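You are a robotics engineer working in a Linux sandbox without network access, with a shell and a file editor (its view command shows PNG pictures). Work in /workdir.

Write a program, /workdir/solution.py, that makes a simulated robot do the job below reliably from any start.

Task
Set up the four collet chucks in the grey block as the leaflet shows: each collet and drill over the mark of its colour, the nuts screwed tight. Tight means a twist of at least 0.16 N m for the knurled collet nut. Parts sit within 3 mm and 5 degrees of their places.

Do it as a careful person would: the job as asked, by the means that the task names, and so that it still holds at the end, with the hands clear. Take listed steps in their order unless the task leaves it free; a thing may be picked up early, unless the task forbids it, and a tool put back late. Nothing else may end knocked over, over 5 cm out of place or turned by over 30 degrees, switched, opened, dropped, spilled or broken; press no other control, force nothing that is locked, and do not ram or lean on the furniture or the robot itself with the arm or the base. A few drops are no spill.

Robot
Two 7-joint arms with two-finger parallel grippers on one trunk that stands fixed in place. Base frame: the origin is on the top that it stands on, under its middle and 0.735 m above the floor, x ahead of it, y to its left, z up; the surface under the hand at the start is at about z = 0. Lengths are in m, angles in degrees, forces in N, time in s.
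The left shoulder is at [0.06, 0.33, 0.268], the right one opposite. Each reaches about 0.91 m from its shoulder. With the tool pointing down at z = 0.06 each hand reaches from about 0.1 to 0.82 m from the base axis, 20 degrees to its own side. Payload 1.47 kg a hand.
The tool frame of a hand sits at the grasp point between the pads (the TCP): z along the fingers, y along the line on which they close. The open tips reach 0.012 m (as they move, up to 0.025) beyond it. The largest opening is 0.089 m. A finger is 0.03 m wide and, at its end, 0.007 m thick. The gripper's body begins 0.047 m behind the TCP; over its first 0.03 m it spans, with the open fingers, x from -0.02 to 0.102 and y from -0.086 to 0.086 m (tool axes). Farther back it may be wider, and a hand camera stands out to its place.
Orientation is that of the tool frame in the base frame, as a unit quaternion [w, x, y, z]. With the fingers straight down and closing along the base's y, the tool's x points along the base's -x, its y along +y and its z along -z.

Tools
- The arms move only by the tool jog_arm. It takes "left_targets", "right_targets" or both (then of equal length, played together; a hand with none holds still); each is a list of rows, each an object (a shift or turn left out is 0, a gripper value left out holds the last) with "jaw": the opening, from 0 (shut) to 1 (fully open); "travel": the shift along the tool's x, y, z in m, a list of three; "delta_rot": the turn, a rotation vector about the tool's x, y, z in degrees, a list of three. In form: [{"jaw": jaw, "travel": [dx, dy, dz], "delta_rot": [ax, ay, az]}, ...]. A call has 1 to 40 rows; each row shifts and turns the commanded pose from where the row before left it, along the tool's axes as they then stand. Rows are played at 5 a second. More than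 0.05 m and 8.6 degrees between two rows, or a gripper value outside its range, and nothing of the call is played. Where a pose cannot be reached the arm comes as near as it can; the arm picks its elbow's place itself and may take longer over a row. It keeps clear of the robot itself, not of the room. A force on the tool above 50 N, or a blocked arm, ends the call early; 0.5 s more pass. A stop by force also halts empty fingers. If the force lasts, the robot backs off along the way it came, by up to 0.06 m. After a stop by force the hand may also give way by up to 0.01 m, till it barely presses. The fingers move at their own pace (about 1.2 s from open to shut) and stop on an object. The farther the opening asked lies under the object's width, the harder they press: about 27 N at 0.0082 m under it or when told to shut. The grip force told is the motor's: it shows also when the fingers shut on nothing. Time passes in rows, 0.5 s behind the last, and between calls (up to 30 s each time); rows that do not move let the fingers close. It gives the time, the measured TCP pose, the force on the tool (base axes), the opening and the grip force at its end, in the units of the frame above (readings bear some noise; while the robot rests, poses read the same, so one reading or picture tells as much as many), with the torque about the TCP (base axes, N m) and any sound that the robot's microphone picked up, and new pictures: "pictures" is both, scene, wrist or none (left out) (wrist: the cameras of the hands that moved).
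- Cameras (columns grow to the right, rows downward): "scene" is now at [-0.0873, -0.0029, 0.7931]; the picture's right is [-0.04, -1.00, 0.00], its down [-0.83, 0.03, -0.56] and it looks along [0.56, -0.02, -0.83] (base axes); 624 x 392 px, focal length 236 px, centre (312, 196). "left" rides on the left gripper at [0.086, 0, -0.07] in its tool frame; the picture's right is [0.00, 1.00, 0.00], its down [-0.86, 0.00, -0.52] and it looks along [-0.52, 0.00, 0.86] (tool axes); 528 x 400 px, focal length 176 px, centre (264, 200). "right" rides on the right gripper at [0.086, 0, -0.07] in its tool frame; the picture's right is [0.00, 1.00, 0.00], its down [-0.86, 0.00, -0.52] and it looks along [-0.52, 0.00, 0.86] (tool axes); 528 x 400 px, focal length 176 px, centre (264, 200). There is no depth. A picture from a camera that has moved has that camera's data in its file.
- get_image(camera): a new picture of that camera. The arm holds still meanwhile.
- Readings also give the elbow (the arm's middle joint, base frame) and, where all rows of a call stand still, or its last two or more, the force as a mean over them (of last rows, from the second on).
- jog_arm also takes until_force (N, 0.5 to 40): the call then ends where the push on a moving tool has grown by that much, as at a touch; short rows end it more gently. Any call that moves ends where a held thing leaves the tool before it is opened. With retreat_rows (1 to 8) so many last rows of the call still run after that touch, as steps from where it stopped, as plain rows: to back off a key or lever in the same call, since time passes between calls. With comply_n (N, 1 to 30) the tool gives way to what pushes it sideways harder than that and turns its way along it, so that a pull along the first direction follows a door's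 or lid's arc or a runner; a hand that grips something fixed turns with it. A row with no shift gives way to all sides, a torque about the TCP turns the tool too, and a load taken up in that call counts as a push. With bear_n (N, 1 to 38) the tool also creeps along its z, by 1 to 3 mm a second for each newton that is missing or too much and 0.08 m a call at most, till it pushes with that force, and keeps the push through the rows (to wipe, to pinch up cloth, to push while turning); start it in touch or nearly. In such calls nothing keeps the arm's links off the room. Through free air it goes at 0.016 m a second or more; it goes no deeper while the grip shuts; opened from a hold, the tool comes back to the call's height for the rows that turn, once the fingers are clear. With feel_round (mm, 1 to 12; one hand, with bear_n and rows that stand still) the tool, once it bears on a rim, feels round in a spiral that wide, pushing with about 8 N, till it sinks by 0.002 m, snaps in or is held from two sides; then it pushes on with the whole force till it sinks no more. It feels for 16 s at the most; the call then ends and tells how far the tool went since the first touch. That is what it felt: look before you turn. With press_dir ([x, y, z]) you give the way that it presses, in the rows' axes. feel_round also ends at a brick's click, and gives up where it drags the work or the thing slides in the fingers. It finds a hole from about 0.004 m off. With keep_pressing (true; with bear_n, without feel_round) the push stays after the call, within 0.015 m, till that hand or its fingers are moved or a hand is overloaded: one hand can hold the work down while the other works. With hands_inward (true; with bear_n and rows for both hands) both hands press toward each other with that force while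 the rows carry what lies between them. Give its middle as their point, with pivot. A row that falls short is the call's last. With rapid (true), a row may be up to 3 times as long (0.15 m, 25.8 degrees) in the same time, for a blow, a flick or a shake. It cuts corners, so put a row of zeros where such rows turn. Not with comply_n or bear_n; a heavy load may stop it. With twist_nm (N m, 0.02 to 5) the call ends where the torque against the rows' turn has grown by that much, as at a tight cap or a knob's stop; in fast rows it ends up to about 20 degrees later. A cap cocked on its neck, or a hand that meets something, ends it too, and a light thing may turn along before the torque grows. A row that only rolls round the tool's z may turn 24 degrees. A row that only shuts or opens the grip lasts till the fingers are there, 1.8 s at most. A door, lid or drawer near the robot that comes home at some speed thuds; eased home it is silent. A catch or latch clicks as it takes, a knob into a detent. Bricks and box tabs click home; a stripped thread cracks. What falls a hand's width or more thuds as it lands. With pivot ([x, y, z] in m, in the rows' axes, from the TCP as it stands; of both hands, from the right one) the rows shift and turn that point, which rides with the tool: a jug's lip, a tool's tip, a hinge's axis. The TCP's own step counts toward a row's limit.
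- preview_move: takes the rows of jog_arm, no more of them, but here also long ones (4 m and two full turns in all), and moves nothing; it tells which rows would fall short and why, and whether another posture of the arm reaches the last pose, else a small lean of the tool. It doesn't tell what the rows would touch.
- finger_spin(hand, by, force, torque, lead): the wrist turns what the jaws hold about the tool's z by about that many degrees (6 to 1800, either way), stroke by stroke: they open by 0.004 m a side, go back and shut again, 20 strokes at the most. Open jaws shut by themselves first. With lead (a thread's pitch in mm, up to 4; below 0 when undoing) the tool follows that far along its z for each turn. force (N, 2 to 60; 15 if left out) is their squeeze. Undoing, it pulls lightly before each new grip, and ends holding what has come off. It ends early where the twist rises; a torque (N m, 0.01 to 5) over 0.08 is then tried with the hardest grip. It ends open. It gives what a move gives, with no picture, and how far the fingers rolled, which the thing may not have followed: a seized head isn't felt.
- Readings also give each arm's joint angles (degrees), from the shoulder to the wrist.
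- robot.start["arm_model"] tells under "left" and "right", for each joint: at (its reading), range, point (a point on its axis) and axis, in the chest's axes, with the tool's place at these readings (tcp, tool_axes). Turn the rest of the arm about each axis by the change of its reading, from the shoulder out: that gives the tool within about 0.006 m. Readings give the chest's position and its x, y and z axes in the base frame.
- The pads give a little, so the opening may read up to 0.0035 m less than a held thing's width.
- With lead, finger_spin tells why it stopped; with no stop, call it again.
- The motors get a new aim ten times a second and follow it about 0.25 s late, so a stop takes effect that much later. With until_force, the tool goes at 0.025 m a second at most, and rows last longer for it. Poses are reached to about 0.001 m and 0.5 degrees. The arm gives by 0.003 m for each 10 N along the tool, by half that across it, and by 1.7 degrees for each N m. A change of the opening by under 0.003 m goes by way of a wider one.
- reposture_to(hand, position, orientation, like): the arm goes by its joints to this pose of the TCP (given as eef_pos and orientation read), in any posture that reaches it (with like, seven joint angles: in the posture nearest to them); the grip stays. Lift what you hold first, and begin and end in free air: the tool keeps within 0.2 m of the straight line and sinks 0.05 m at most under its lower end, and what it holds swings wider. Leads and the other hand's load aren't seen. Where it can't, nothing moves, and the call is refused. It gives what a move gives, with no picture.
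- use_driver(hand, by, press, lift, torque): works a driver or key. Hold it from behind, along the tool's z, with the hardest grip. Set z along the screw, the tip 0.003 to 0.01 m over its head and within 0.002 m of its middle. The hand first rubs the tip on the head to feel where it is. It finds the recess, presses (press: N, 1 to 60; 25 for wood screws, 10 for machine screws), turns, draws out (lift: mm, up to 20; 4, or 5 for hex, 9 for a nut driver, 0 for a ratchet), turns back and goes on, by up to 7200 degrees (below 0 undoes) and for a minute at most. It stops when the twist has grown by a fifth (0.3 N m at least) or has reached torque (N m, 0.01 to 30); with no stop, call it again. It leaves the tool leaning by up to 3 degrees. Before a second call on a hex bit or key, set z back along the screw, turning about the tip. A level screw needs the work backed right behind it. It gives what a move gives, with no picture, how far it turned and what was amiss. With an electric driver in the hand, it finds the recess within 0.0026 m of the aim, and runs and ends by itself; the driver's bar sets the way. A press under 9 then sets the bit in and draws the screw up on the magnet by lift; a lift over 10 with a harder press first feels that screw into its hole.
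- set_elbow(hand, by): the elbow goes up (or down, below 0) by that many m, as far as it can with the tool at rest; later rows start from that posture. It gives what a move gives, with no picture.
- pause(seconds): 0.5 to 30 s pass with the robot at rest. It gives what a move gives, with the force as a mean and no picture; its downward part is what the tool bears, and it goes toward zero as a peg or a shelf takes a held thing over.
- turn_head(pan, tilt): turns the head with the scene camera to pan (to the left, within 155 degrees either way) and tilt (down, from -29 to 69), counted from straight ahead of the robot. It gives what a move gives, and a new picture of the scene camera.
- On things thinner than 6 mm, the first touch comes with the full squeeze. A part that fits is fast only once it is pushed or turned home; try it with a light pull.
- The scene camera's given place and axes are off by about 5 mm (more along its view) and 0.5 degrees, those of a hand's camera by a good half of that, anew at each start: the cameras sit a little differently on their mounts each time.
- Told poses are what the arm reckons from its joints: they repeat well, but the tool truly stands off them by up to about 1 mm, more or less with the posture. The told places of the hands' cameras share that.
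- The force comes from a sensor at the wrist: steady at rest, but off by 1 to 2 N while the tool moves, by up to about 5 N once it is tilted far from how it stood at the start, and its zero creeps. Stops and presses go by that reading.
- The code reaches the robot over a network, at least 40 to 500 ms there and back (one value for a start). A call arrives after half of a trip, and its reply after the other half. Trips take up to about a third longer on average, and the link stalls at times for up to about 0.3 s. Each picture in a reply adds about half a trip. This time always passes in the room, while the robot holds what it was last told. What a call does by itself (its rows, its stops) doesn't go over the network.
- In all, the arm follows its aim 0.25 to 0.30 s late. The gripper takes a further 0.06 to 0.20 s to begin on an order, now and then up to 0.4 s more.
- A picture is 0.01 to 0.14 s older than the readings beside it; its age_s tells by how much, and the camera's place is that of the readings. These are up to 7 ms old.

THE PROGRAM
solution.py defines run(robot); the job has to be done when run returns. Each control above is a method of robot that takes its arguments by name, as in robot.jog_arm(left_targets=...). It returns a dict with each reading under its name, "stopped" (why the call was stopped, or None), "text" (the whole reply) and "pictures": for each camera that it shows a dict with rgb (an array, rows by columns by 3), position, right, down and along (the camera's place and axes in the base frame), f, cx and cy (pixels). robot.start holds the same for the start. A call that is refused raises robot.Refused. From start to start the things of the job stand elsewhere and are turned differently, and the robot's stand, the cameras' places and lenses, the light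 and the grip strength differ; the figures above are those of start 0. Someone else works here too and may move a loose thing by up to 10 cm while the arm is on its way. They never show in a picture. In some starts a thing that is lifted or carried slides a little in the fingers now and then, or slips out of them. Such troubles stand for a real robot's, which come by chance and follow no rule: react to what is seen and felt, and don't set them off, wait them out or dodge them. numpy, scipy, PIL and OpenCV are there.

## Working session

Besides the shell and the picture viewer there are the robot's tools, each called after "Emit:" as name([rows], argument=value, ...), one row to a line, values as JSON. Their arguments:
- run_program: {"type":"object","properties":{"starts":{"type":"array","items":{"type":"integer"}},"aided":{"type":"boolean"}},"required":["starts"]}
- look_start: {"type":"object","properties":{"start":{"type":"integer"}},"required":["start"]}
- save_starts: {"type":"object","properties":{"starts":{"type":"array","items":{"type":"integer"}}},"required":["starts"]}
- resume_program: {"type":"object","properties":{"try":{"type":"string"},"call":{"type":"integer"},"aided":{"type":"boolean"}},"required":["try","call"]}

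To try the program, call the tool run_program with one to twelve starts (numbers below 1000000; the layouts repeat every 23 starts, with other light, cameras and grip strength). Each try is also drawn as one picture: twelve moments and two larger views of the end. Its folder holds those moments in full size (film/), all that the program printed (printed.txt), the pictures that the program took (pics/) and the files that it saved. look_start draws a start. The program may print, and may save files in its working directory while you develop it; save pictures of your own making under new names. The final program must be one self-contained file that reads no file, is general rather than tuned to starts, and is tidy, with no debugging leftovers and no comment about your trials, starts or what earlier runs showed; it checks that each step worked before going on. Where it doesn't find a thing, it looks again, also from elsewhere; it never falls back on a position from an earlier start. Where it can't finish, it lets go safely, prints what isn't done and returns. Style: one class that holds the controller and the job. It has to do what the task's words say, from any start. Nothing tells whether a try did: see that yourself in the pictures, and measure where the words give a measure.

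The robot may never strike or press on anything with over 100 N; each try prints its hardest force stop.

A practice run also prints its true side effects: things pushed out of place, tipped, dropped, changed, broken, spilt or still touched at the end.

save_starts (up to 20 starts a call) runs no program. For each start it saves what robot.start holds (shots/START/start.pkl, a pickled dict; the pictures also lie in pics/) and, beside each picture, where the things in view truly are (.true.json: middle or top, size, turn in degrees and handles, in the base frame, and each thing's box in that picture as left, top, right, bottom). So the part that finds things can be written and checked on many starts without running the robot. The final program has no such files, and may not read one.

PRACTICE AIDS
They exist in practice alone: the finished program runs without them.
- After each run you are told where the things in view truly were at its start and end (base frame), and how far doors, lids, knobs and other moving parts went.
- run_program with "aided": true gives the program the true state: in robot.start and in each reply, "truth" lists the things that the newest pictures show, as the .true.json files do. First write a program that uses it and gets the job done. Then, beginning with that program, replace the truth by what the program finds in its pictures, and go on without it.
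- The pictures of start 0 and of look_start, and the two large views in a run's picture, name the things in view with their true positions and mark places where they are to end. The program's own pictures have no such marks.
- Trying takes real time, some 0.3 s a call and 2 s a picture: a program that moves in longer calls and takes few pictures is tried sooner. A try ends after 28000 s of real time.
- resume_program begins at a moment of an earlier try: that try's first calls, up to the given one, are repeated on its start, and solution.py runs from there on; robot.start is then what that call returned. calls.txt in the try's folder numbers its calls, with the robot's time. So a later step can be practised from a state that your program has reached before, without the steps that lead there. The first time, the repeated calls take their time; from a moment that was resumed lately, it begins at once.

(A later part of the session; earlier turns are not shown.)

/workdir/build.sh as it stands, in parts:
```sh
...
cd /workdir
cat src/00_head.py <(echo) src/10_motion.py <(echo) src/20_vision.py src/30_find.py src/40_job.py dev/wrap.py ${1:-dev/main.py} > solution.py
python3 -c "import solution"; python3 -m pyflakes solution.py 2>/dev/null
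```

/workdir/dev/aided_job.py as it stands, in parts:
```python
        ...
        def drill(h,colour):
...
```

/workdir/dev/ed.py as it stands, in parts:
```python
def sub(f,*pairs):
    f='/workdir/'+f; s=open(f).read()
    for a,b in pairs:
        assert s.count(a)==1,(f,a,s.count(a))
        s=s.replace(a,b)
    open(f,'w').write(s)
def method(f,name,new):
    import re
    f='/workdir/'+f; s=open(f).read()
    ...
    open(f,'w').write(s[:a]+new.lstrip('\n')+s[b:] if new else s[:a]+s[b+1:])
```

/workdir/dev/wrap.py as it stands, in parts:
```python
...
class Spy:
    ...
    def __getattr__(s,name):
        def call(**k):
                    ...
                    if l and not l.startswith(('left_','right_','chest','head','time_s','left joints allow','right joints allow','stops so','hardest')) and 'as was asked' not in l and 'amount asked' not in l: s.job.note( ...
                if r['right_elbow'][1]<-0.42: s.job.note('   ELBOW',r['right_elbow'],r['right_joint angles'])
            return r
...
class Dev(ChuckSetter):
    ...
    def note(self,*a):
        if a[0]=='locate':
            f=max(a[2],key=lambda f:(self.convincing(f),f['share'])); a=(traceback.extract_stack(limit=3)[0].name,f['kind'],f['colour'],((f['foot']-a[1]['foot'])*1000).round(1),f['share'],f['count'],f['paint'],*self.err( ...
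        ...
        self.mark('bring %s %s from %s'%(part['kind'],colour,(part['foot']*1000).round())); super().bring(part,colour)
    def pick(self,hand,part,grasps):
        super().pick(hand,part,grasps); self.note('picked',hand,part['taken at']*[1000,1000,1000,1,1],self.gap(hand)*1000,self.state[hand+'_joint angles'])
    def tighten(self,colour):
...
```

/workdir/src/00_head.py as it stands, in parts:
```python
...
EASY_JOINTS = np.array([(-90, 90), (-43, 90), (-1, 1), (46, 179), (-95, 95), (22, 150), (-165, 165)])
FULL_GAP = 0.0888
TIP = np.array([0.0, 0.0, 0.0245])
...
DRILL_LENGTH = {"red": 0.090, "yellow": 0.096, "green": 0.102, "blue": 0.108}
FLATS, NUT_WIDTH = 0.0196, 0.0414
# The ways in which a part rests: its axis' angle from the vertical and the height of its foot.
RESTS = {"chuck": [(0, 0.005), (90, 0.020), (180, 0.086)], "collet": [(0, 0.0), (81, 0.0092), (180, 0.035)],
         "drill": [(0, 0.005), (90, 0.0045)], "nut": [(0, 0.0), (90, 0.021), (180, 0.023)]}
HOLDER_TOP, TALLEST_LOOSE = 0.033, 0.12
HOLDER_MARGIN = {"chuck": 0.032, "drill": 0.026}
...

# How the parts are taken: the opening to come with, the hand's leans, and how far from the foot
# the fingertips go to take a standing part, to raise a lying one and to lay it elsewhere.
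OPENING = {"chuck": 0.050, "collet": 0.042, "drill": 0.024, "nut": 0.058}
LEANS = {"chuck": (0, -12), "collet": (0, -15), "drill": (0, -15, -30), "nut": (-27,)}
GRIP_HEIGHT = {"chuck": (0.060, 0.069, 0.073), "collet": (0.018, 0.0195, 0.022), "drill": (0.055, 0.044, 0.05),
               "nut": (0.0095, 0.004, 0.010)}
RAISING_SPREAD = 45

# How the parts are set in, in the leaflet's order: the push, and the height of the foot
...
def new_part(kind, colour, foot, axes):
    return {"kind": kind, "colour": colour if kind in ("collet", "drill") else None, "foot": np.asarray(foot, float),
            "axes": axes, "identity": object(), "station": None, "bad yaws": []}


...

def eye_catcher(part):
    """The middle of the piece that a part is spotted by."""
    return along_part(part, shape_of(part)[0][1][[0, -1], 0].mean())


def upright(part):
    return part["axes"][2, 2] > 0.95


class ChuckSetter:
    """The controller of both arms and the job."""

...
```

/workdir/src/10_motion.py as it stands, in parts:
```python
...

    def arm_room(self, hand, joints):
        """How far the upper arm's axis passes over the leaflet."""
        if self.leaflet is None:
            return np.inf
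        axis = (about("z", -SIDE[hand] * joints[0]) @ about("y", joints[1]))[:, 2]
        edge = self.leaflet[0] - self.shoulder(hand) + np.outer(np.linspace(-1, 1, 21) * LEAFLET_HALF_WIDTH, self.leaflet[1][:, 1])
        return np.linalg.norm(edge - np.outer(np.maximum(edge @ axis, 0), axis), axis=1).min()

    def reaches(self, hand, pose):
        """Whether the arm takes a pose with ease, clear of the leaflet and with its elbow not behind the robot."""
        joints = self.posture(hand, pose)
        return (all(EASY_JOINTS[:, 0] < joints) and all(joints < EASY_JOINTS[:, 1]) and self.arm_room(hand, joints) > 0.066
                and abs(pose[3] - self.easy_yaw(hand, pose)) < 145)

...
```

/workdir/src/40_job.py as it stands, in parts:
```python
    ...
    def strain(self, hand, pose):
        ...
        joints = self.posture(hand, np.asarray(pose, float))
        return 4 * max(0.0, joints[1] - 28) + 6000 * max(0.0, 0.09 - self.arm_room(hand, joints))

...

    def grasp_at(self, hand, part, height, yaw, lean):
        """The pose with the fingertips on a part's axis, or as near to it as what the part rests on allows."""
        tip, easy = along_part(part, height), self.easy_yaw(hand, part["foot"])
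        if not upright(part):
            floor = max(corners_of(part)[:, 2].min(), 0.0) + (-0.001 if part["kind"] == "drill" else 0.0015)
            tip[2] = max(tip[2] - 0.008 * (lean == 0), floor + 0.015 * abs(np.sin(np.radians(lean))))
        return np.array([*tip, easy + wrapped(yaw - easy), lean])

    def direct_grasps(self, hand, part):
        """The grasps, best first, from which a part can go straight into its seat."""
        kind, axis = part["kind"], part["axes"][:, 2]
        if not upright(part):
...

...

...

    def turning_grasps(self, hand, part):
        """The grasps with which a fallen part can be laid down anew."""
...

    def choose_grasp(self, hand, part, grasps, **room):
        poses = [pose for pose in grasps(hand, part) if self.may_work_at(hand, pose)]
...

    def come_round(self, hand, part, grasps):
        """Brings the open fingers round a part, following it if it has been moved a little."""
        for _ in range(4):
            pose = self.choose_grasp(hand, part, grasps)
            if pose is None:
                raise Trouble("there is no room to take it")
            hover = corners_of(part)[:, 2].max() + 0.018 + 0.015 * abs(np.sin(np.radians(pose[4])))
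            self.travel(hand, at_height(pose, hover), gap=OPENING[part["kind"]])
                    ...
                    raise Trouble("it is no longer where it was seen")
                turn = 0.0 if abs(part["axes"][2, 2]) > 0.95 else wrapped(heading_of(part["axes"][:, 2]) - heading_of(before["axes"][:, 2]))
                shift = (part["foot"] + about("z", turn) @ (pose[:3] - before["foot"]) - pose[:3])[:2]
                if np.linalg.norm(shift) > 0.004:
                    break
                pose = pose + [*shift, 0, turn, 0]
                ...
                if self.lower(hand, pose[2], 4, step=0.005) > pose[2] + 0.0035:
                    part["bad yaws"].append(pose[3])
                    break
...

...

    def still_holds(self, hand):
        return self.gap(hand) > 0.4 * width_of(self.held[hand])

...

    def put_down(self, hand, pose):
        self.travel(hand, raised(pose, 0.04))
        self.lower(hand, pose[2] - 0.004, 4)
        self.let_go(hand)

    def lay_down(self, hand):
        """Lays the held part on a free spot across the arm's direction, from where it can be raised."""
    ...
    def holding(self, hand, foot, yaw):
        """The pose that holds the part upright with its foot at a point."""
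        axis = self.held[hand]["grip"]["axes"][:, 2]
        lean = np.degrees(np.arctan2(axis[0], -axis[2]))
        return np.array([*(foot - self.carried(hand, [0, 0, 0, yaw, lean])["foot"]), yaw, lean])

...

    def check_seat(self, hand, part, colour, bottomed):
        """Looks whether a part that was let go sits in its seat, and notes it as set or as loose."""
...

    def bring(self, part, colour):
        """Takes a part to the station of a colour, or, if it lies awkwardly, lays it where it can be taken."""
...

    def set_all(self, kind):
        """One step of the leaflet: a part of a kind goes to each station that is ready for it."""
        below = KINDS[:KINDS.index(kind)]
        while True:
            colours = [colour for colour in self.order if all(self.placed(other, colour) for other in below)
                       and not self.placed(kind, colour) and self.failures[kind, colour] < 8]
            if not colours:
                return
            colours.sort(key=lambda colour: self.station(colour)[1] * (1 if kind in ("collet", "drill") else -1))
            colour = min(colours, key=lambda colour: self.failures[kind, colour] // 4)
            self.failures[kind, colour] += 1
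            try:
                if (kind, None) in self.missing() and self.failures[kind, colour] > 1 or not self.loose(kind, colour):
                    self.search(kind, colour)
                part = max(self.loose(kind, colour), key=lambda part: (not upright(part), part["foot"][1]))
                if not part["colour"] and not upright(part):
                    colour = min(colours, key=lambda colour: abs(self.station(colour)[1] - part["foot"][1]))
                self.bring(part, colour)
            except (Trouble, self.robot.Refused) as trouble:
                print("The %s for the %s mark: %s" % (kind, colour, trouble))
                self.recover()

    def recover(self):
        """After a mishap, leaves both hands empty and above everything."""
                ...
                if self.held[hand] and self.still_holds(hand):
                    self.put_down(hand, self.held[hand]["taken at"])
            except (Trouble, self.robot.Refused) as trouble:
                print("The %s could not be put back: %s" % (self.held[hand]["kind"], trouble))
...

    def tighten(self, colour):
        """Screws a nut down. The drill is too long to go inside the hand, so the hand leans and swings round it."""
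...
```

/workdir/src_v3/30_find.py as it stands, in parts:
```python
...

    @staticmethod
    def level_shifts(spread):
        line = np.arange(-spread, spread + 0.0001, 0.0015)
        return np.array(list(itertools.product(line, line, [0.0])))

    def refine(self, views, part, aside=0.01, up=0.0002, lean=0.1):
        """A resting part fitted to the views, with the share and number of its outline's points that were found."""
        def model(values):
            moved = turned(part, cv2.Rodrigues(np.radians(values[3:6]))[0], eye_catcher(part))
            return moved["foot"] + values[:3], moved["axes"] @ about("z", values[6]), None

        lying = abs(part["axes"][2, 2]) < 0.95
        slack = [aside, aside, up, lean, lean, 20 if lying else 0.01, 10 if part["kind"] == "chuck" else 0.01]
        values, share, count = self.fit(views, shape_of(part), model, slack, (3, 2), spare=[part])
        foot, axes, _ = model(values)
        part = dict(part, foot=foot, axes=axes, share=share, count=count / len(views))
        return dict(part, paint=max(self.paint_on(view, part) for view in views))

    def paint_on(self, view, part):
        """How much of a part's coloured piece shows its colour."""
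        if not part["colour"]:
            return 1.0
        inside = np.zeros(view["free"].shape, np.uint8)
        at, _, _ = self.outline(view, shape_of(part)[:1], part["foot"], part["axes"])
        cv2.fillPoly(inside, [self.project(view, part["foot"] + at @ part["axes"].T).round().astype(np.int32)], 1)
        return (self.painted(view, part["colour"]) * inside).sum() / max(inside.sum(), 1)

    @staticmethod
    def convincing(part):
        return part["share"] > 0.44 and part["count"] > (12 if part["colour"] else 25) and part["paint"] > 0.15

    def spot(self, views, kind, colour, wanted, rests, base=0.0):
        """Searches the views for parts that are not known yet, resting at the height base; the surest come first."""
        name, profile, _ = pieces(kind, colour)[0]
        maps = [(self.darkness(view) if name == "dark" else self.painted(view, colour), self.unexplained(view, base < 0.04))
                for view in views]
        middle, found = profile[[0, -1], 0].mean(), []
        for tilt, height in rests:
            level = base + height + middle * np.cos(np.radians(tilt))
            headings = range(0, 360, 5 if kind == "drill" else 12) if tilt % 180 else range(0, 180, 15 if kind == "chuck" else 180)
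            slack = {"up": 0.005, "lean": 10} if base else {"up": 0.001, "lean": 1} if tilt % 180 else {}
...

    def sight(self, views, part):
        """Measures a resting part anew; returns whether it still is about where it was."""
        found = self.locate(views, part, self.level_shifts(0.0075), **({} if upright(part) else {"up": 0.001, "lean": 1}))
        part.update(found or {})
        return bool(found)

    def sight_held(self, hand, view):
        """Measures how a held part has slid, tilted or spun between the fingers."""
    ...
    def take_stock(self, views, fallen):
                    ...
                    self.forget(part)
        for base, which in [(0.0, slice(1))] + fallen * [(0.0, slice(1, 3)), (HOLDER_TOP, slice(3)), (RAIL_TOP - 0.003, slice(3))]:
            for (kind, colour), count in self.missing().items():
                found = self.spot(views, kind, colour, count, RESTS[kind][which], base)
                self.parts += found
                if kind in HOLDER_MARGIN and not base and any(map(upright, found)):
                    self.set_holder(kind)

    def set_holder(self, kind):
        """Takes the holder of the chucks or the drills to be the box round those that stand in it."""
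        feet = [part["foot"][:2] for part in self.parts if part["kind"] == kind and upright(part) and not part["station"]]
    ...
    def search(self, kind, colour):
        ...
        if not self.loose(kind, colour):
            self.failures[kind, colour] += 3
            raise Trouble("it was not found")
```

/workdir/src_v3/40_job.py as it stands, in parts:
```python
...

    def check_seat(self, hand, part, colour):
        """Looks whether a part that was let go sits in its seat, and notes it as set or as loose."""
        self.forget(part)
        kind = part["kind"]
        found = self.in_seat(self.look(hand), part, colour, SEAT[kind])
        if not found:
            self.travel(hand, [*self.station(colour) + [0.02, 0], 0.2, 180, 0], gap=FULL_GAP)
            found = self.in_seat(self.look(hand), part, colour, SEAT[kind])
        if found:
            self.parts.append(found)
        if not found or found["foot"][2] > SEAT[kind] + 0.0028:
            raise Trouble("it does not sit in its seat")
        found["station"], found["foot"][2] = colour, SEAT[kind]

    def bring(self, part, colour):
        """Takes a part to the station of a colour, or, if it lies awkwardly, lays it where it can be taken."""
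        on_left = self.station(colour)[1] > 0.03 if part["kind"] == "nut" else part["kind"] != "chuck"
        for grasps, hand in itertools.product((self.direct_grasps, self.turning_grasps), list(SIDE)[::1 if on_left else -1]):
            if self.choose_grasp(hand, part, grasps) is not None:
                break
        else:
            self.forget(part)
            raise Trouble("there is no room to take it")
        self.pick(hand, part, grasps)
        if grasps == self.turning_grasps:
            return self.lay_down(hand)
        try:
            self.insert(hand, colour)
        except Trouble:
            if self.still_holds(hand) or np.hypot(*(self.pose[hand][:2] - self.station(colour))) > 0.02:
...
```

View /tmp/m.png

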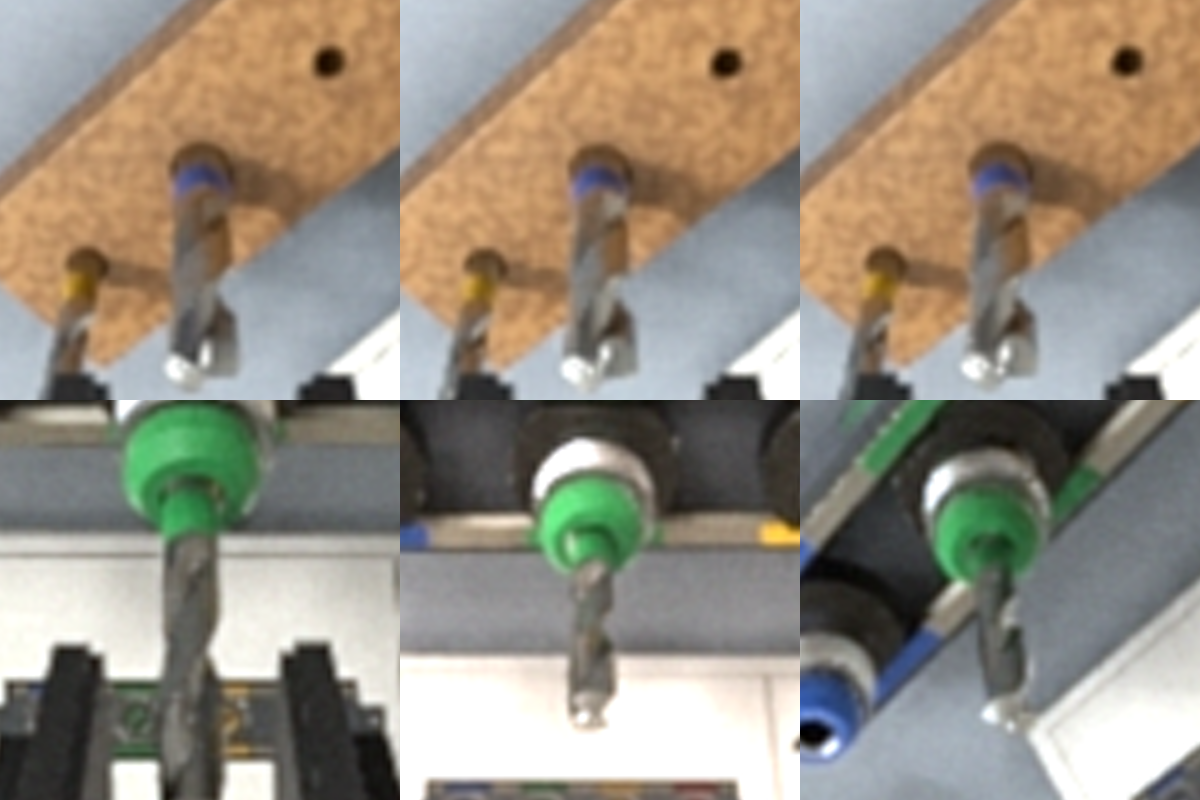

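```bash
cd /workdir && python3 - <<'E'
exec(open('dev/ed.py').read())
F='src/30_find.py'
method(F,'blobs','''
    def blobs(self, views, name, levels, radius, most):
        """The places, each on one of the levels, at which the views agree on an unexplained blob of a colour."""
        cell = 0.0015
        xs, ys = self.plan_grid(cell)
        images = [self.darkness(view) if name == "dark" else self.painted(view, name.split()[-1]) for view in views]
        sigma, responses = 0.6 * radius / cell, []
        for z in levels:
            weights = [self.plan_view(view, self.unexplained(view, z < RAIL_TOP + 0.002), xs, ys, z)
                       * self.nearness(view, xs[:, None], ys) for view in views]
            total = sum(weight * self.plan_view(view, image, xs, ys, z) for weight, view, image in zip(weights, views, images))
            plan = (total / (sum(weights) + 0.1)).astype(np.float32)
            responses.append(cv2.GaussianBlur(plan, (0, 0), sigma) - cv2.GaussianBlur(plan, (0, 0), 2.2 * sigma))
        response, level = np.max(responses, axis=0), np.argmax(responses, axis=0)
        peaks = np.argwhere((response == ndimage.maximum_filter(response, int(2 * radius / cell) + 1)) & (response > 0.03))
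        peaks = sorted(peaks, key=lambda peak: -response[tuple(peak)])[:most]
        self.note("blobs", name, [round(float(response[i, j]), 2) for i, j in peaks])
        return [np.array([xs[i], ys[j], levels[level[i, j]]]) for i, j in peaks]
''')
method(F,'refine','''
    def refine(self, views, part, aside=0.01, up=None, lean=None):
        """A resting part fitted to the views, with the share and number of its outline's points that were found."""
        def model(values):
            moved = turned(part, cv2.Rodrigues(np.radians(values[3:6]))[0], eye_catcher(part))
            return moved["foot"] + values[:3], moved["axes"] @ about("z", values[6]), None

        firm = on_end(part) and not lean
        up, lean = up or (0.0002 if firm else 0.001), lean or (0.1 if firm else 1)
        slack = [aside, aside, up, lean, lean, 0.01 if firm else 20, 10 if part["kind"] == "chuck" else 0.01]
        values, share, count = self.fit(views, shape_of(part), model, slack, (3, 2), spare=[part])
        foot, axes, _ = model(values)
        part = dict(part, foot=foot, axes=axes, share=share, count=count / len(views))
        return dict(part, paint=max(self.paint_on(view, part) for view in views))
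''')
method(F,'spot','''
    @staticmethod
    def attitudes(kind, colour, centre, tilts):
        """Parts with their eye-catcher at a point, at the tilts and turned every way."""
        middle, parts = eye_height(kind, colour), []
        for tilt in tilts:
            headings = range(0, 360, 5 if kind == "drill" else 12) if tilt % 180 else range(0, 180, 15 if kind == "chuck" else 180)
            for axes in (about("z", heading) @ about("x", tilt) for heading in headings):
                parts.append(new_part(kind, colour, centre - middle * axes[:, 2], axes))
        return parts

    def match_resting(self, views, kind, colour, centre, tilt, height):
        """The parts that explain a blob best, if they rest in a given way."""
        level = height + eye_height(kind, colour) * np.cos(np.radians(tilt))
        if abs(level - centre[2]) > 0.035:
            return []
        centre = self.on_level(views[0], self.project(views[0], centre), level)
        guesses = self.likeliest(views, self.attitudes(kind, colour, centre, [tilt]), self.level_shifts(0.0045 if colour else 0.015))
        return [self.refine(views, guess) for guess in guesses[:2]]

    def match_propped(self, views, kind, colour, centre):
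        """The parts that explain a blob best, at any height and tilt."""
        guesses = self.attitudes(kind, colour, centre, range(0, 181, 18))
        guesses = self.likeliest(views[:1], guesses, self.level_shifts(0.0045 if colour else 0.015))[:12]
        depths = np.outer(np.linspace(-1, 1, 15), unit(centre - self.camera(views[0])[0]))
        for step in (12, 8, 6, 4, 2):
            shifts = (0.002 * step * depths[:, None] + self.level_shifts(0.0015)).reshape(-1, 3)
            turns = [np.eye(3)] + [about(axis, sense * step * (3 if axis == "z" else 1)) for axis in "xyz" for sense in (-1, 1)]
            families = [[turned(guess, guess["axes"] @ turn @ guess["axes"].T, eye_catcher(guess)) for turn in turns] for guess in guesses]
            guesses = [self.likeliest(views, family, shifts)[0] for family in families]
            guesses = sorted(guesses, key=lambda guess: -guess["likeness"])[:max(2, step // 2)]
        return [self.refine(views, guess, up=0.01, lean=10) for guess in guesses]

    def spot(self, views, kind, colour, wanted, fallen):
        """Searches the views for standing or for fallen parts that are not known yet; the surest come first."""
        name, profile, _ = pieces(kind, colour)[0]
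        rests, radius, found = RESTS[kind][1:] if fallen else RESTS[kind][:1], profile[:, 1].max(), []
        levels = FALLEN_LEVELS if fallen else [rests[0][1] + eye_height(kind, colour)]
        for centre in self.blobs(views, name, levels, max(radius, 0.004), wanted + 3):
            seeing = self.showing(views, centre)
            if len(seeing) > 1:
                found += [part for rest in rests for part in self.match_resting(seeing, kind, colour, centre, *rest)]
                if fallen:
                    found += [dict(part, share=part["share"] - 0.06) for part in self.match_propped(seeing, kind, colour, centre)]
        if fallen:
            found = [part for part in found if self.clearance(eye_catcher(part)[None]) > 0.4 * radius - 0.004
                     and corners_of(part)[:, 2].min() > -0.005]
        self.note("spot", kind, colour, sorted([(round(float(p["share"]), 2), round(p["count"])) for p in found])[::-1][:6])
        parts = []
        for part in sorted(filter(self.convincing, found), key=lambda part: -part["share"]):
            if all(np.linalg.norm(eye_catcher(part) - eye_catcher(other)) > 0.03 for other in parts):
                parts.append(part)
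        return parts[:wanted]
''')
method(F,'sight','''
    def sight(self, views, part):
        """Measures a resting part anew; returns whether it still is about where it was."""
        found = self.locate(views, part, self.level_shifts(0.0075))
        part.update(found or {})
        return bool(found)
''')
sub(F,('part["paint"] > 0.15','part["paint"] > 0.04'),
('''        for base, which in [(0.0, slice(1))] + fallen * [(0.0, slice(1, 3)), (HOLDER_TOP, slice(3)), (RAIL_TOP - 0.003, slice(3))]:
            for (kind, colour), count in self.missing().items():
                found = self.spot(views, kind, colour, count, RESTS[kind][which], base)
                self.parts += found
                if kind in HOLDER_MARGIN and not base and any(map(upright, found)):
                    self.set_holder(kind)
''','''        for (kind, colour), count in self.missing().items():
            found = self.spot(views, kind, colour, count, fallen=False)
            self.parts += found
            if found and kind in HOLDER_MARGIN:
                self.set_holder(kind)
        for (kind, colour), count in self.missing().items() if fallen else ():
            self.parts += self.spot(views, kind, colour, count, fallen)
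'''))
sub('src/00_head.py',('''def eye_catcher(part):
    """The middle of the piece that a part is spotted by."""
    return along_part(part, shape_of(part)[0][1][[0, -1], 0].mean())
''','''def eye_height(kind, colour):
    return pieces(kind, colour)[0][1][[0, -1], 0].mean()


def eye_catcher(part):
    """The middle of the piece that a part is spotted by."""
    return along_part(part, eye_height(part["kind"], part["colour"]))


def tilt_of(part):
    return np.degrees(np.arccos(np.clip(part["axes"][2, 2], -1, 1)))


def on_end(part):
    return abs(tilt_of(part) - 90) > 80
'''),('return part["axes"][2, 2] > 0.95','return tilt_of(part) < 10'),
('"chuck": [(0, 0.005), (90, 0.020), (180, 0.086)]','"chuck": [(0, 0.005), (90, 0.0196), (76.5, 0.0097), (180, 0.086)]'),
('HOLDER_TOP, TALLEST','FALLEN_LEVELS = (0.008, 0.022, 0.038, 0.056, 0.075)\nHOLDER_TOP, TALLEST'))
sub('dev/wrap.py',("        if a[0]=='locate':","        if a[0]=='blobs' and not a[2]: return\n        if a[0]=='locate':"))
E
cat > /tmp/a.py <<'E'
exec(open('dev/off.py').read())
from multiprocessing import Pool
import re
def one(a):
    run,call=a; R=[d for d in recs(run,['look_down']) if d['call']>call][:4]
    J=job2(R[-1]); V=[view(J,d) for d in R]; old=[p['identity'] for p in J.parts]; N=[]; J.note=lambda *a:N.append(a) if a[0]=='spot' else 0
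    t=time.time(); J.take_stock(V,True); o=f'{run} {call} {time.time()-t:.0f}s {J.missing()}'; ims=[]
    for p in J.parts:
        if p['identity'] not in old:
            L={'chuck':.086,'collet':.035,'nut':.023}.get(p['kind']) or DRILL_LENGTH[p['colour']]; c=along_part(p,L/2)
            T=[t for d in R for t in tparts(d) if t['kind']==p['kind'] and t['colour']==p['colour']]
            t=min(T,key=lambda t:np.linalg.norm(t['centre']-c)) if T else dict(centre=0,tilt=0)
            o+=f"\n    {p['kind']} {p['share']:.2f} err {((c-t['centre'])*1000).round(1)} tilt {tilt_of(p):.0f} true {t['tilt']}"
            if not upright(p): ims.append(draw(J,J.showing(V,eye_catcher(p))[0],[p],50,3))
    if J.missing(): o+=str(N)
    return o,ims
A=[(os.path.basename(r),int(l.split()[0])) for r in sorted(glob.glob('runs/%s*'%sys.argv[1])) for l in open(r+'/log.txt') if 'DROP' in l]
if sys.argv[1]=='022': A+=[('022_start15',310)]
R=Pool(2).map(one,A,1)
for o,_ in R: print(o)
grid(sum((i for _,i in R),[]),5)
E
python3 /tmp/a.py 022
```

```text
022_start15 80 13s {}
    chuck 0.73 err [-1.3 -0.6 -0.8] tilt 58 true 58
022_start16 164 4s {}
    collet 0.79 err [ 0.8 -0.5 -0.8] tilt 83 true 82
022_start16 207 3s {}
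    collet 0.68 err [ 0.4 -0.  -0.8] tilt 81 true 82
022_start16 264 3s {('collet', 'blue'): 1}[('spot', 'collet', 'blue', []), ('spot', 'collet', 'blue', [])]
022_start17 113 16s {}
    chuck 0.70 err [ 0.7  0.7 -0.1] tilt 0 true 0
022_start17 137 9s {}
    chuck 0.77 err [ 0.6  0.8 -0.6] tilt 0 true 0
022_start17 303 1s {}
    drill 0.70 err [-0.9  0.7 -0. ] tilt 0 true 0
022_start17 349 8s {}
    drill 0.75 err [-0.1  0.2 -0.6] tilt 90 true 90
022_start18 160 0s {}
    collet 0.95 err [-0.5  0.5 -0.5] tilt 0 true 0
022_start18 274 0s {}
    drill 0.80 err [ 0.3 -0.1 -0. ] tilt 0 true 0
022_start18 298 8s {}
    drill 0.59 err [ 6.1 15.1 -0.8] tilt 90 true 90
022_start19 77 19s {('nut', None): 1}
    chuck 0.61 err [ 2.6 -1.3  0.2] tilt 39 true 38[('spot', 'chuck', None, [(0.32, 52), (0.32, 52), (0.18, 28), (0.17, 34), (0.13, 26), (0.11, 22)]), ('spot', 'nut', None, [(0.31, 11), (0.3, 20), (0.22, 16)]), ('spot', 'chuck', None, [(0.61, 105), (0.58, 98), (0.35, 37), (0.34, 44), (0.31, 21), (0.3, 40)]), ('spot', 'nut', None, [])]
022_start20 76 3s {}
    chuck 0.83 err [ 0.3 -0.6 -0.2] tilt 0 true 0
022_start20 102 30s {}
    chuck 0.73 err [ 1.2 -0.2 -0. ] tilt 69 true 69
022_start22 155 1s {}
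    collet 0.96 err [ 0.6  0.7 -0.5] tilt 0 true 0
022_start22 199 5s {}
    collet 0.78 err [ 0.3  0.4 -1.1] tilt 87 true 82
022_start22 314 1s {}
    drill 0.72 err [ 0.6  0.9 -0. ] tilt 0 true 0
022_start22 356 0s {}
    drill 0.74 err [ 0.5  0.4 -0. ] tilt 0 true 0
022_start22 381 1s {}
    drill 0.79 err [ 0.2  0.4 -0. ] tilt 0 true 0
022_start9 82 2s {}
    chuck 0.86 err [-0.3 -0.5 -0.1] tilt 0 true 0
022_start9 109 32s {}
    chuck 0.81 err [-0.3  0.3 -0.7] tilt 90 true 90
022_start15 310 35s {}
    chuck 0.88 err [-1.1  0.4 -0.2] tilt 90 true 90
    chuck 0.73 err [-1.5  0.4 -0.8] tilt 67 true 69
```

View /tmp/m.png

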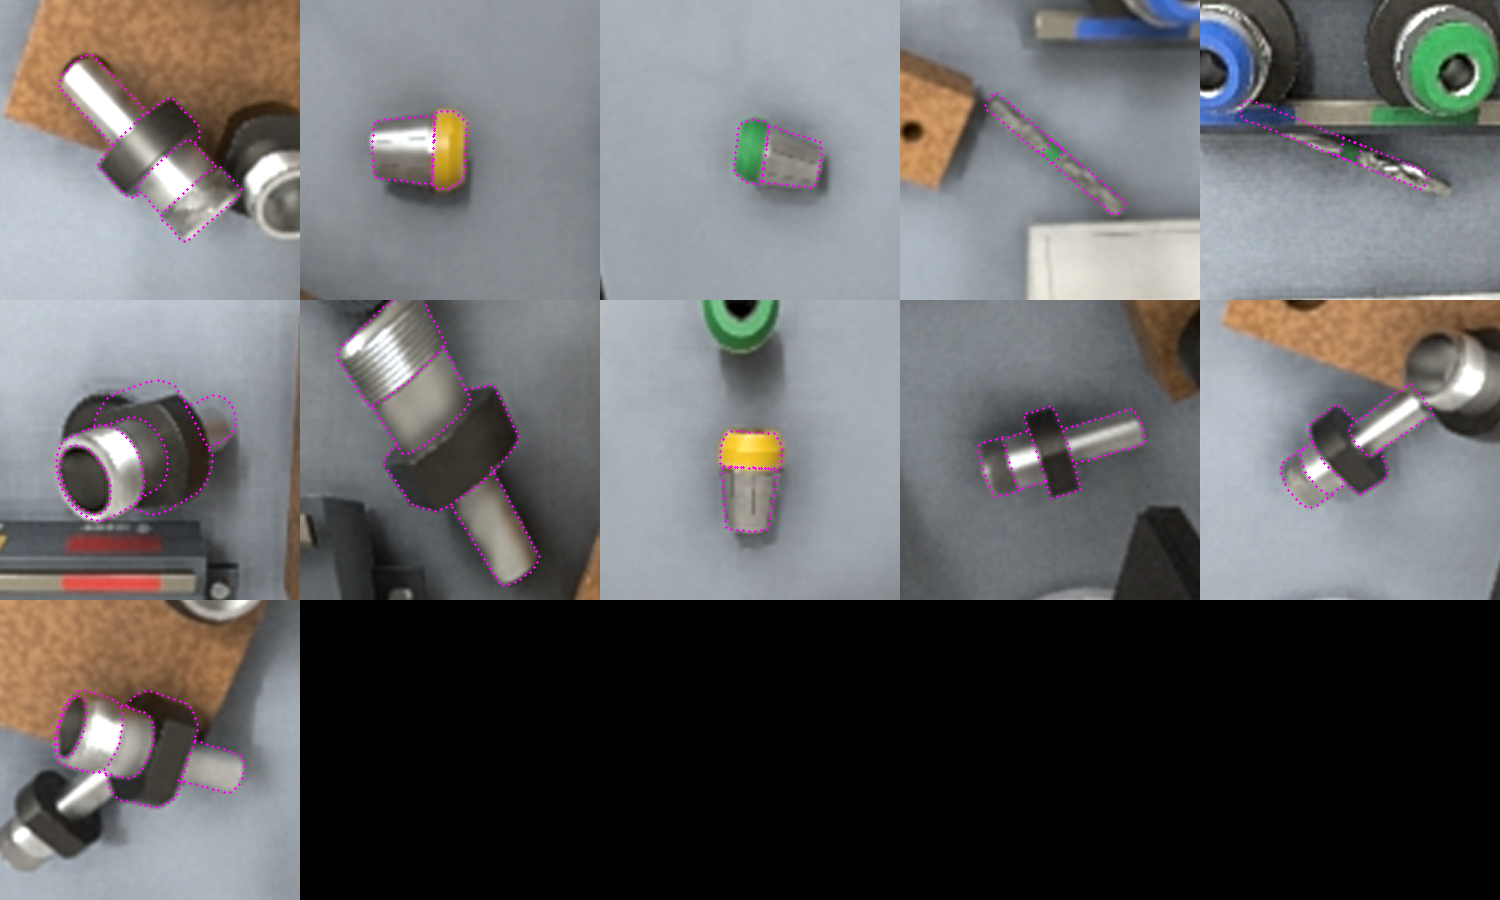

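```bash
cd /workdir && python3 - <<'E'
exec(open('dev/ed.py').read())
H,M,F,J='src/00_head.py','src/10_motion.py','src/30_find.py','src/40_job.py'
sub(H,('(90, 0.0196), (76.5, 0.0097), ','(90, 0.0196), '),
('''# How the parts are taken: the opening to come with, the hand's leans, and how far from the foot
# the fingertips go to take a standing part, to raise a lying one and to lay it elsewhere.
OPENING = {"chuck": 0.050,''','''# How standing parts are taken: the opening to come with, the hand's leans, and the fingertips' height over the foot.
OPENING = {"chuck": 0.056,'''),
('''GRIP_HEIGHT = {"chuck": (0.060, 0.069, 0.073), "collet": (0.018, 0.0195, 0.022), "drill": (0.055, 0.044, 0.05),
               "nut": (0.0095, 0.004, 0.010)}
RAISING_SPREAD = 45
''','''GRIP_HEIGHT = {"chuck": 0.060, "collet": 0.018, "drill": 0.055, "nut": 0.0095}
LEAST_LEAN, MOST_LEAN = -41, 58
'''),
('FULL_GAP = 0.0888','FULL_GAP, HALF_PAD = 0.0888, 0.015'),
('FLATS, NUT_WIDTH = 0.0196, 0.0414','FLATS, SHANK_WIDTH, NUT_WIDTH = 0.0196, 0.020, 0.0414'),
('''class ChuckSetter:''','''def slant_of(axis):
    """The lean at which the hand holds a part upright, given the part's axis in the tool's frame."""
    return np.degrees(np.arctan2(axis[0], -axis[2]))


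def resting_leans(kind, slant):
    """The leans at which a part that is held at a slant can be put on the table, standing if possible."""
    tilts = [tilt for tilt, _ in RESTS[kind] if tilt or kind != "drill"]
    leans = [wrapped(slant + sense * tilt) for tilt in tilts for sense in (1, -1)]
    return [lean for lean in leans if LEAST_LEAN < lean < MOST_LEAN]


def detours(kind, slant):
    """How often a part that is held at a slant must be put down before it can be set in."""
    if LEAST_LEAN < slant < LEANS[kind][0] + 5:
        return 0
    return min((1 + (abs(wrapped(lean - slant)) > 170) for lean in resting_leans(kind, slant)), default=np.inf)


def grip_heights(kind, slant):
    """How far from its foot the fingertips may meet the axis of a fallen part; a chuck's flange is to be kept clear of."""
    across, along = abs(np.sin(np.radians(slant))), np.cos(np.radians(slant))
    if kind == "chuck":
        heights = [face + sense * (HALF_PAD * across if sense * along > 0 else (HALF_PAD + 0.022 * abs(along)) / (across + 0.001))
                   for face, sense in ((0.059, 1), (0.038, -1))]
        return [height for height in heights if 0.008 < height < 0.08]
    if kind == "drill":
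        return [0.046] + [0.025, 0.07] * bool(across > 0.9)
    return [GRIP_HEIGHT[kind] + (0.003 if kind == "collet" else 0.001) * across]


class ChuckSetter:'''))
method(M,'arm_room','''
    def arm_room(self, hand, joints):
        """How far the upper arm, which is wider than it is thick, stays from the leaflet's top edge."""
        if self.leaflet is None:
            return np.inf
        edge = self.leaflet[0] - self.shoulder(hand) + np.outer(np.linspace(-1, 1, 21) * LEAFLET_HALF_WIDTH, self.leaflet[1][:, 1])
        under, aside, _ = (edge @ about("z", -SIDE[hand] * joints[0]) @ about("y", joints[1])).T
        return np.hypot(under, np.maximum(np.abs(aside) - 0.035, 0)).min() - 0.053
''')
sub(M,("self.arm_room(hand, joints) > 0.066","self.arm_room(hand, joints) > 0.006"))
sub(F,('''    def refine(self''','''    def shank_first(self, views, drill):
        """A fallen drill with its foot at the smoother end, since its outline is much the same both ways round."""
        def roughness(sense):
            points = eye_catcher(drill) + np.outer(sense * np.linspace(0.011, 0.037, 20), drill["axes"][:, 2])
            steps = [np.diff(self.sample(self.channel(view, "dark"), self.project(view, points))[self.in_sight(view, points, [drill])])
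                     for view in views]
            return np.median(np.abs(np.concatenate([*steps, [2.0]])))

        half_turn = drill["axes"] @ about("x", 180) @ drill["axes"].T
        return turned(drill, half_turn, eye_catcher(drill)) if roughness(-1) > roughness(1) else drill

    def refine(self'''),
('''        firm = on_end(part) and not lean
''','''        if part["kind"] == "drill" and not on_end(part):
            part = self.shank_first(views, part)
        firm = on_end(part) and not lean
'''))
sub(J,("6000 * max(0.0, 0.09 - self.arm_room(hand, joints))","8000 * max(0.0, 0.022 - self.arm_room(hand, joints))"))
method(J,'grasp_at','''
    def grasp_at(self, hand, part, height, yaw, lean):
        """The pose with the pads over a part's axis, as far as what the part rests on allows."""
        tip, easy = along_part(part, height), self.easy_yaw(hand, part["foot"])
        if not upright(part):
            axis, along = part["axes"][:, 2], tool_axes(yaw, lean)[:, 2]
            tip += max(0.0, 0.008 - HALF_PAD * abs(along @ axis)) * unit(along - (along @ axis) * axis)
            floor = max(corners_of(part)[:, 2].min(), 0.0) + (-0.001 if part["kind"] == "drill" else 0.0015)
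            tip[2] = max(tip[2], floor + HALF_PAD * abs(np.sin(np.radians(lean))))
        return np.array([*tip, easy + wrapped(yaw - easy), lean])
''')
method(J,'direct_grasps','''
    def standing_grasps(self, hand, part):
        """The ways to take a standing part, best first."""
        kind = part["kind"]
        turn = wrapped(self.block[2] + 90 - heading_of(part["axes"][:, 0]), 180) if kind == "chuck" else 0.0

        def hidden(pose):
            eye = pose[:3] + tool_axes(*pose[3:]) @ (CAMERA - TIP)
            return self.clearance(np.linspace(eye_catcher(part), eye, 40)[7:], [part]) < 0.005

        poses = [self.grasp_at(hand, part, GRIP_HEIGHT[kind], yaw, lean) for yaw in range(0, 360, 10) for lean in LEANS[kind]]
        return sorted(poses, key=lambda pose: (hidden(pose), self.awkwardness(hand, pose, 180 - 10 * SIDE[hand] - turn / 2) - 4 * pose[4]))
''')
method(J,'turning_grasps','''
    def fallen_grasps(self, hand, part, most_detours):
        """The ways to take a fallen part, first those that get it into its seat soonest."""
        kind, axis, rated = part["kind"], part["axes"][:, 2], []
        yaws = range(0, 360, 15) if on_end(part) else [heading_of(axis), heading_of(-axis)]
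        for yaw, lean in itertools.product(yaws, range(-30, MOST_LEAN, 3)):
            slant = slant_of(axis @ tool_axes(yaw, lean))
            needed = max(detours(kind, slant + error) for error in (-2, 2))
            for height in grip_heights(kind, slant) if needed <= most_detours else ():
                pose = self.grasp_at(hand, part, height, yaw, lean)
                rated.append((200 * needed + abs(lean) + 0.1 * abs(pose[3] - 180) + self.strain(hand, pose), pose))
        return [pose for _, pose in sorted(rated, key=lambda pair: pair[0])]
''')
method(J,'choose_grasp','''
    def choose_grasp(self, hand, part, most_detours=2, without=None, **room):
        """The best grasp that there is room for, also if another part were gone; those that have failed come last."""
        poses = self.standing_grasps(hand, part) if upright(part) else self.fallen_grasps(hand, part, most_detours)
        poses = [pose for pose in poses if self.may_work_at(hand, pose)]
        poses.sort(key=lambda pose: any(np.abs(wrapped(pose[3:] - failed[3:], 180)).max() < 25 for failed in part["failed grasps"]))
        return self.best_pose(hand, poses, OPENING[part["kind"]], spare=[part, without], **room)

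    def choose_hand(self, part, colour, without=None):
        """The hand that can best take a part to the station of a colour, or None."""
        hands = self.handiest([part["foot"][:2], self.station(colour)], LEANS[part["kind"]][0])
        return next((hand for most_detours, hand in itertools.product((0, 2), hands)
                     if self.choose_grasp(hand, part, most_detours, without) is not None), None)
''')
sub(H,('"bad yaws": []','"failed grasps": []'))
sub(J,("def come_round(self, hand, part, grasps):","def come_round(self, hand, part):"),
("pose = self.choose_grasp(hand, part, grasps)\n","pose = self.choose_grasp(hand, part)\n"),
("0.018 + 0.015 * abs(","0.018 + HALF_PAD * abs("),
('0.0 if abs(part["axes"][2, 2]) > 0.95 else','0.0 if on_end(part) else'),
('''                if np.linalg.norm(shift) > 0.004:
''','''                if np.linalg.norm(shift) > 0.004 or abs(turn) > 10:
'''),
('part["bad yaws"].append(pose[3])','part["failed grasps"].append(pose)'),
('''        axis = self.held[hand]["grip"]["axes"][:, 2]
        lean = np.degrees(np.arctan2(axis[0], -axis[2]))
''','''        lean = self.slant(hand)
'''))
method(J,'pick','''
    def pick(self, hand, part):
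        self.use(hand)
        self.come_round(hand, part)
        by_shank = part["kind"] == "chuck" and (self.pose[hand][:3] - eye_catcher(part)) @ part["axes"][:, 2] < 0
        if abs(self.set_gap(hand, 0) - (SHANK_WIDTH if by_shank else width_of(part))) > 0.0035:
            self.set_gap(hand, OPENING[part["kind"]])
            self.forget(part)
            raise Trouble("the fingers did not close on it")
        part["stood at"] = self.pose[hand] if upright(part) else None
        self.take_hold(hand, part)
        self.move(hand, raised(self.pose[hand], 0.04), step=0.012)
''')
method(J,'still_holds','''
    def slant(self, hand):
        return slant_of(self.held[hand]["grip"]["axes"][:, 2])

    def still_holds(self, hand):
        return self.gap(hand) > 0.4 * width_of(self.held[hand])
''')
method(J,'put_down','''
    def put_down(self, hand, pose):
        self.travel(hand, raised(pose, 0.04))
        self.lower(hand, pose[2] - 0.006, 4)
        self.last_seen = self.let_go(hand)["foot"][:2]
''')
method(J,'lay_down','''
    def free_spot(self, hand):
        """The pose that puts the held part on the table where it can be taken better than it is held now."""
        kind = self.held[hand]["kind"]
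        spots = [(x, self.block[1] + SIDE[hand] * y) for x in np.arange(0.37, 0.59, 0.03) for y in np.arange(-0.09, 0.38, 0.03)]
        spots.sort(key=lambda spot: np.hypot(*(spot - self.pose[hand][:2])))
        for lean, margin in itertools.product(resting_leans(kind, self.slant(hand))[:1], (0.04, 0.02, 0.01)):
            height = -corners_of(self.carried(hand, [0, 0, 0, 0, lean]))[:, 2].min()
            for spot, turn in itertools.product(spots, (0, -80, 80)):
                pose = np.array([*spot, height, self.easy_yaw(hand, spot) + turn, lean])
                part = self.carried(hand, pose)
                if (self.clearance(corners_of(part)) > margin and self.may_work_at(hand, pose)
                        and self.best_pose(hand, [pose], OPENING[kind], least=0.008) is not None):
                    grasp = self.choose_grasp(hand, part, int(tilt_of(part) > 170), enough=margin / 2, least=margin / 2)
                    if grasp is not None and self.strain(hand, grasp) < 2 / margin:
                        return pose
        raise Trouble("there is no free spot to put it on")
''')
method(J,'check_seat','''
    def check_seat(self, hand, part, colour):
        """Looks whether a part that was let go has sunk into its seat."""
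        self.forget(part)
        seat = SEAT[part["kind"]]
        found = self.in_seat(self.look(hand), part, colour, seat)
        for yaw in (180, 180 - 50 * SIDE[hand]):
            if not found:
                self.travel(hand, [*self.station(colour) + [0.02, 0], 0.2, yaw, 0], gap=FULL_GAP)
                found = self.in_seat(self.look(hand), part, colour, seat)
        if found:
            part.update(found)
            self.parts.append(part)
        if not found or found["foot"][2] > seat + 0.0028:
            raise Trouble("it does not sit in its seat")

    def set_in(self, hand, colour):
        """Sets the held part in, and makes sure by feel or by sight that it sits in its seat."""
        try:
            bottomed = self.insert(hand, colour)
        except Trouble:
            if self.still_holds(hand) or np.hypot(*(self.pose[hand][:2] - self.station(colour))) > 0.02:
                raise
            bottomed = False
        part = self.let_go(hand)
        if not bottomed:
            self.check_seat(hand, part, colour)
        part.update(station=colour, foot=np.array([*self.station(colour), SEAT[part["kind"]]]), axes=about("z", self.block[2] + 90))
''')
method(J,'bring','''
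    def bring(self, kind, colour):
        """Takes a part to the station of a colour or, if that takes several steps, does the next of them."""
        parts = sorted(self.loose(kind, colour), key=lambda part: (upright(part), -part["foot"][1]))
        for part in parts:
            hand = self.choose_hand(part, colour)
            if hand:
                self.pick(hand, part)
                if part["stood at"] is None and detours(kind, self.slant(hand)):
                    return self.put_down(hand, self.free_spot(hand))
                return self.set_in(hand, colour)
        for part, other in itertools.product(parts, self.parts):
            if other["kind"] in ("collet", "nut") and not other["station"] and 0 < np.linalg.norm(other["foot"] - part["foot"]) < 0.13:
                hand = self.choose_hand(part, colour, without=other) and self.choose_hand(other, colour)
                if hand:
                    self.pick(hand, other)
                    return self.put_down(hand, self.free_spot(hand))
        self.last_seen = parts[0]["foot"][:2]
        self.attempts[kind, colour] += 3
        raise Trouble("there is no room to take it")
''')
method(J,'set_all','''
    def set_all(self, kind):
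        """One step of the leaflet: a part of a kind goes to each station that is ready for it."""
        below = KINDS[:KINDS.index(kind)]
        while True:
            colours = [colour for colour in self.order if all(self.placed(other, colour) for other in below)
                       and not self.placed(kind, colour) and self.attempts[kind, colour] < 12]
            if not colours:
                return
            colours.sort(key=lambda colour: self.station(colour)[1] * (1 if kind in ("collet", "drill") else -1))
            colour = min(colours, key=lambda colour: self.attempts[kind, colour] // 4)
            self.attempts[kind, colour] += 1
            try:
                if self.attempts[kind, colour] > 1 or not self.loose(kind, colour):
                    self.search(kind, colour)
                self.bring(kind, colour)
            except (Trouble, self.robot.Refused) as trouble:
                print("The %s for the %s mark: %s" % (kind, colour, trouble))
                self.recover()
''')
sub(J,('''                    self.put_down(hand, self.held[hand]["taken at"])
''','''                    pose = self.held[hand]["stood at"]
                    self.put_down(hand, self.free_spot(hand) if pose is None else pose)
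'''))
sub(H,("self.failures","self.attempts")); sub(F,("self.failures[kind, colour] += 3","self.attempts[kind, colour] += 5"))
s=open('dev/wrap.py').read(); a=s.index("    def bring("); b=s.index("    def tighten(")
s=s[:a]+'''    def bring(self,kind,colour):
        self.mark('bring %s %s'%(kind,colour)); super().bring(kind,colour)
    def pick(self,hand,part):
        super().pick(hand,part); self.note('picked',part['kind'],hand,(raised(self.pose[hand],-.04)*[1000,1000,1000,1,1]).round(),'slant',self.slant(hand),self.gap(hand)*1000,self.state[hand+'_joint angles'])
    def put_down(self,hand,pose):
        self.note('put down',(pose*[1000,1000,1000,1,1]).round()); super().put_down(hand,pose)
'''+s[b:]
a=s.index("    def check_seat("); b=s.index("    def recover(")
s=s[:a]+s[b:]
s=s.replace("                if r['right_elbow'][1]<-0.42:","""                for h in SIDE:
                    if s.job and s.job.arm_room(h,r[h+'_joint angles'])<0.008: s.job.note('   NEAR LEAFLET',h,s.job.arm_room(h,r[h+'_joint angles'])*1000)
                if r['right_elbow'][1]<-0.42:""")
open('dev/wrap.py','w').write(s)
sub('dev/m_drop.py',("def pick(self,hand,part,grasps)","def pick(self,hand,part)"),("super().pick(hand,part,grasps)","super().pick(hand,part)"))
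E
./build.sh dev/m_drop.py; cat > /tmp/b.py <<'E'
exec(open('dev/off.py').read())
for run,call in (('022_start15',80),('022_start19',77),('022_start20',102),('022_start9',109),('022_start18',298),('022_start17',349),('022_start16',164)):
    R=[d for d in recs(run,['look_down']) if d['call']>call][:4]
    J=job2(R[-1]); V=[view(J,d) for d in R]; J.take_stock(V,True)
    for p in J.parts: p['failed grasps']=[]
    for p in J.parts:
        if not upright(p):
            t=time.time(); h=J.choose_hand(p,'green'); print(run,p['kind'],p['foot'],p['axes'][:,2],h,time.time()-t)
            if h:
                g=J.choose_grasp(h,p); A=tool_axes(*g[3:]); p['grip']=new_part(p['kind'],p['colour'],A.T@(p['foot']-g[:3]),A.T@p['axes']); J.held[h]=p; J.pose[h]=g
                print('   ',g,J.slant(h),(g[:3]-p['foot'])@p['axes'][:,2]); t=time.time(); print('   ',J.free_spot(h),time.time()-t)
E
python3 /tmp/b.py
```

```text
022_start15 chuck [ 0.37 -0.3   0.03] [-0.54 -0.65  0.53] right 0.38407397270202637
    [  0.36  -0.31   0.04 230.2   -3.  ] -60.983337103986266 0.00867729029071878
    [  0.58  -0.3    0.02 103.22  29.02] 0.5686073303222656
022_start19 chuck [ 0.5  -0.12  0.01] [-0.11  0.63  0.77] right 0.022391796112060547
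    [ 0.49 -0.08  0.06 99.86  3.  ] -36.49745065227448 0.06792180528416032
    [  0.52  -0.08   0.07 128.5  -36.5 ] 0.1700294017791748
022_start20 chuck [ 0.42 -0.18  0.01] [0.81 0.46 0.36] right 0.2165682315826416
    [  0.48  -0.15   0.03 209.93 -30.  ] 38.66102740147604 0.06837067494268266
    [  0.58  -0.32   0.07 101.09  38.66] 0.6179490089416504
022_start9 chuck [ 0.28 -0.32  0.02] [-0.36  0.93  0.  ] None 0.2756624221801758
022_start18 drill [0.37 0.15 0.  ] [-0.37 -0.93 -0.  ] None 1.168304443359375
022_start17 drill [0.34 0.21 0.  ] [-0.65 -0.76 -0.  ] left 0.09467816352844238
    [  0.31   0.17   0.   229.57  -6.  ] -96.23914358936358 0.04599004467973578
    [ 0.49  0.28  0.   93.44 -6.24] 0.588578462600708
022_start16 collet [0.45 0.33 0.01] [-0.02 -0.99  0.12] left 0.13318872451782227
    [  0.45   0.31   0.01 268.77   0.  ] -83.19875363287514 0.02097888879661567
    [ 0.52  0.28  0.01 93.81 -2.2 ] 0.8362865447998047
```

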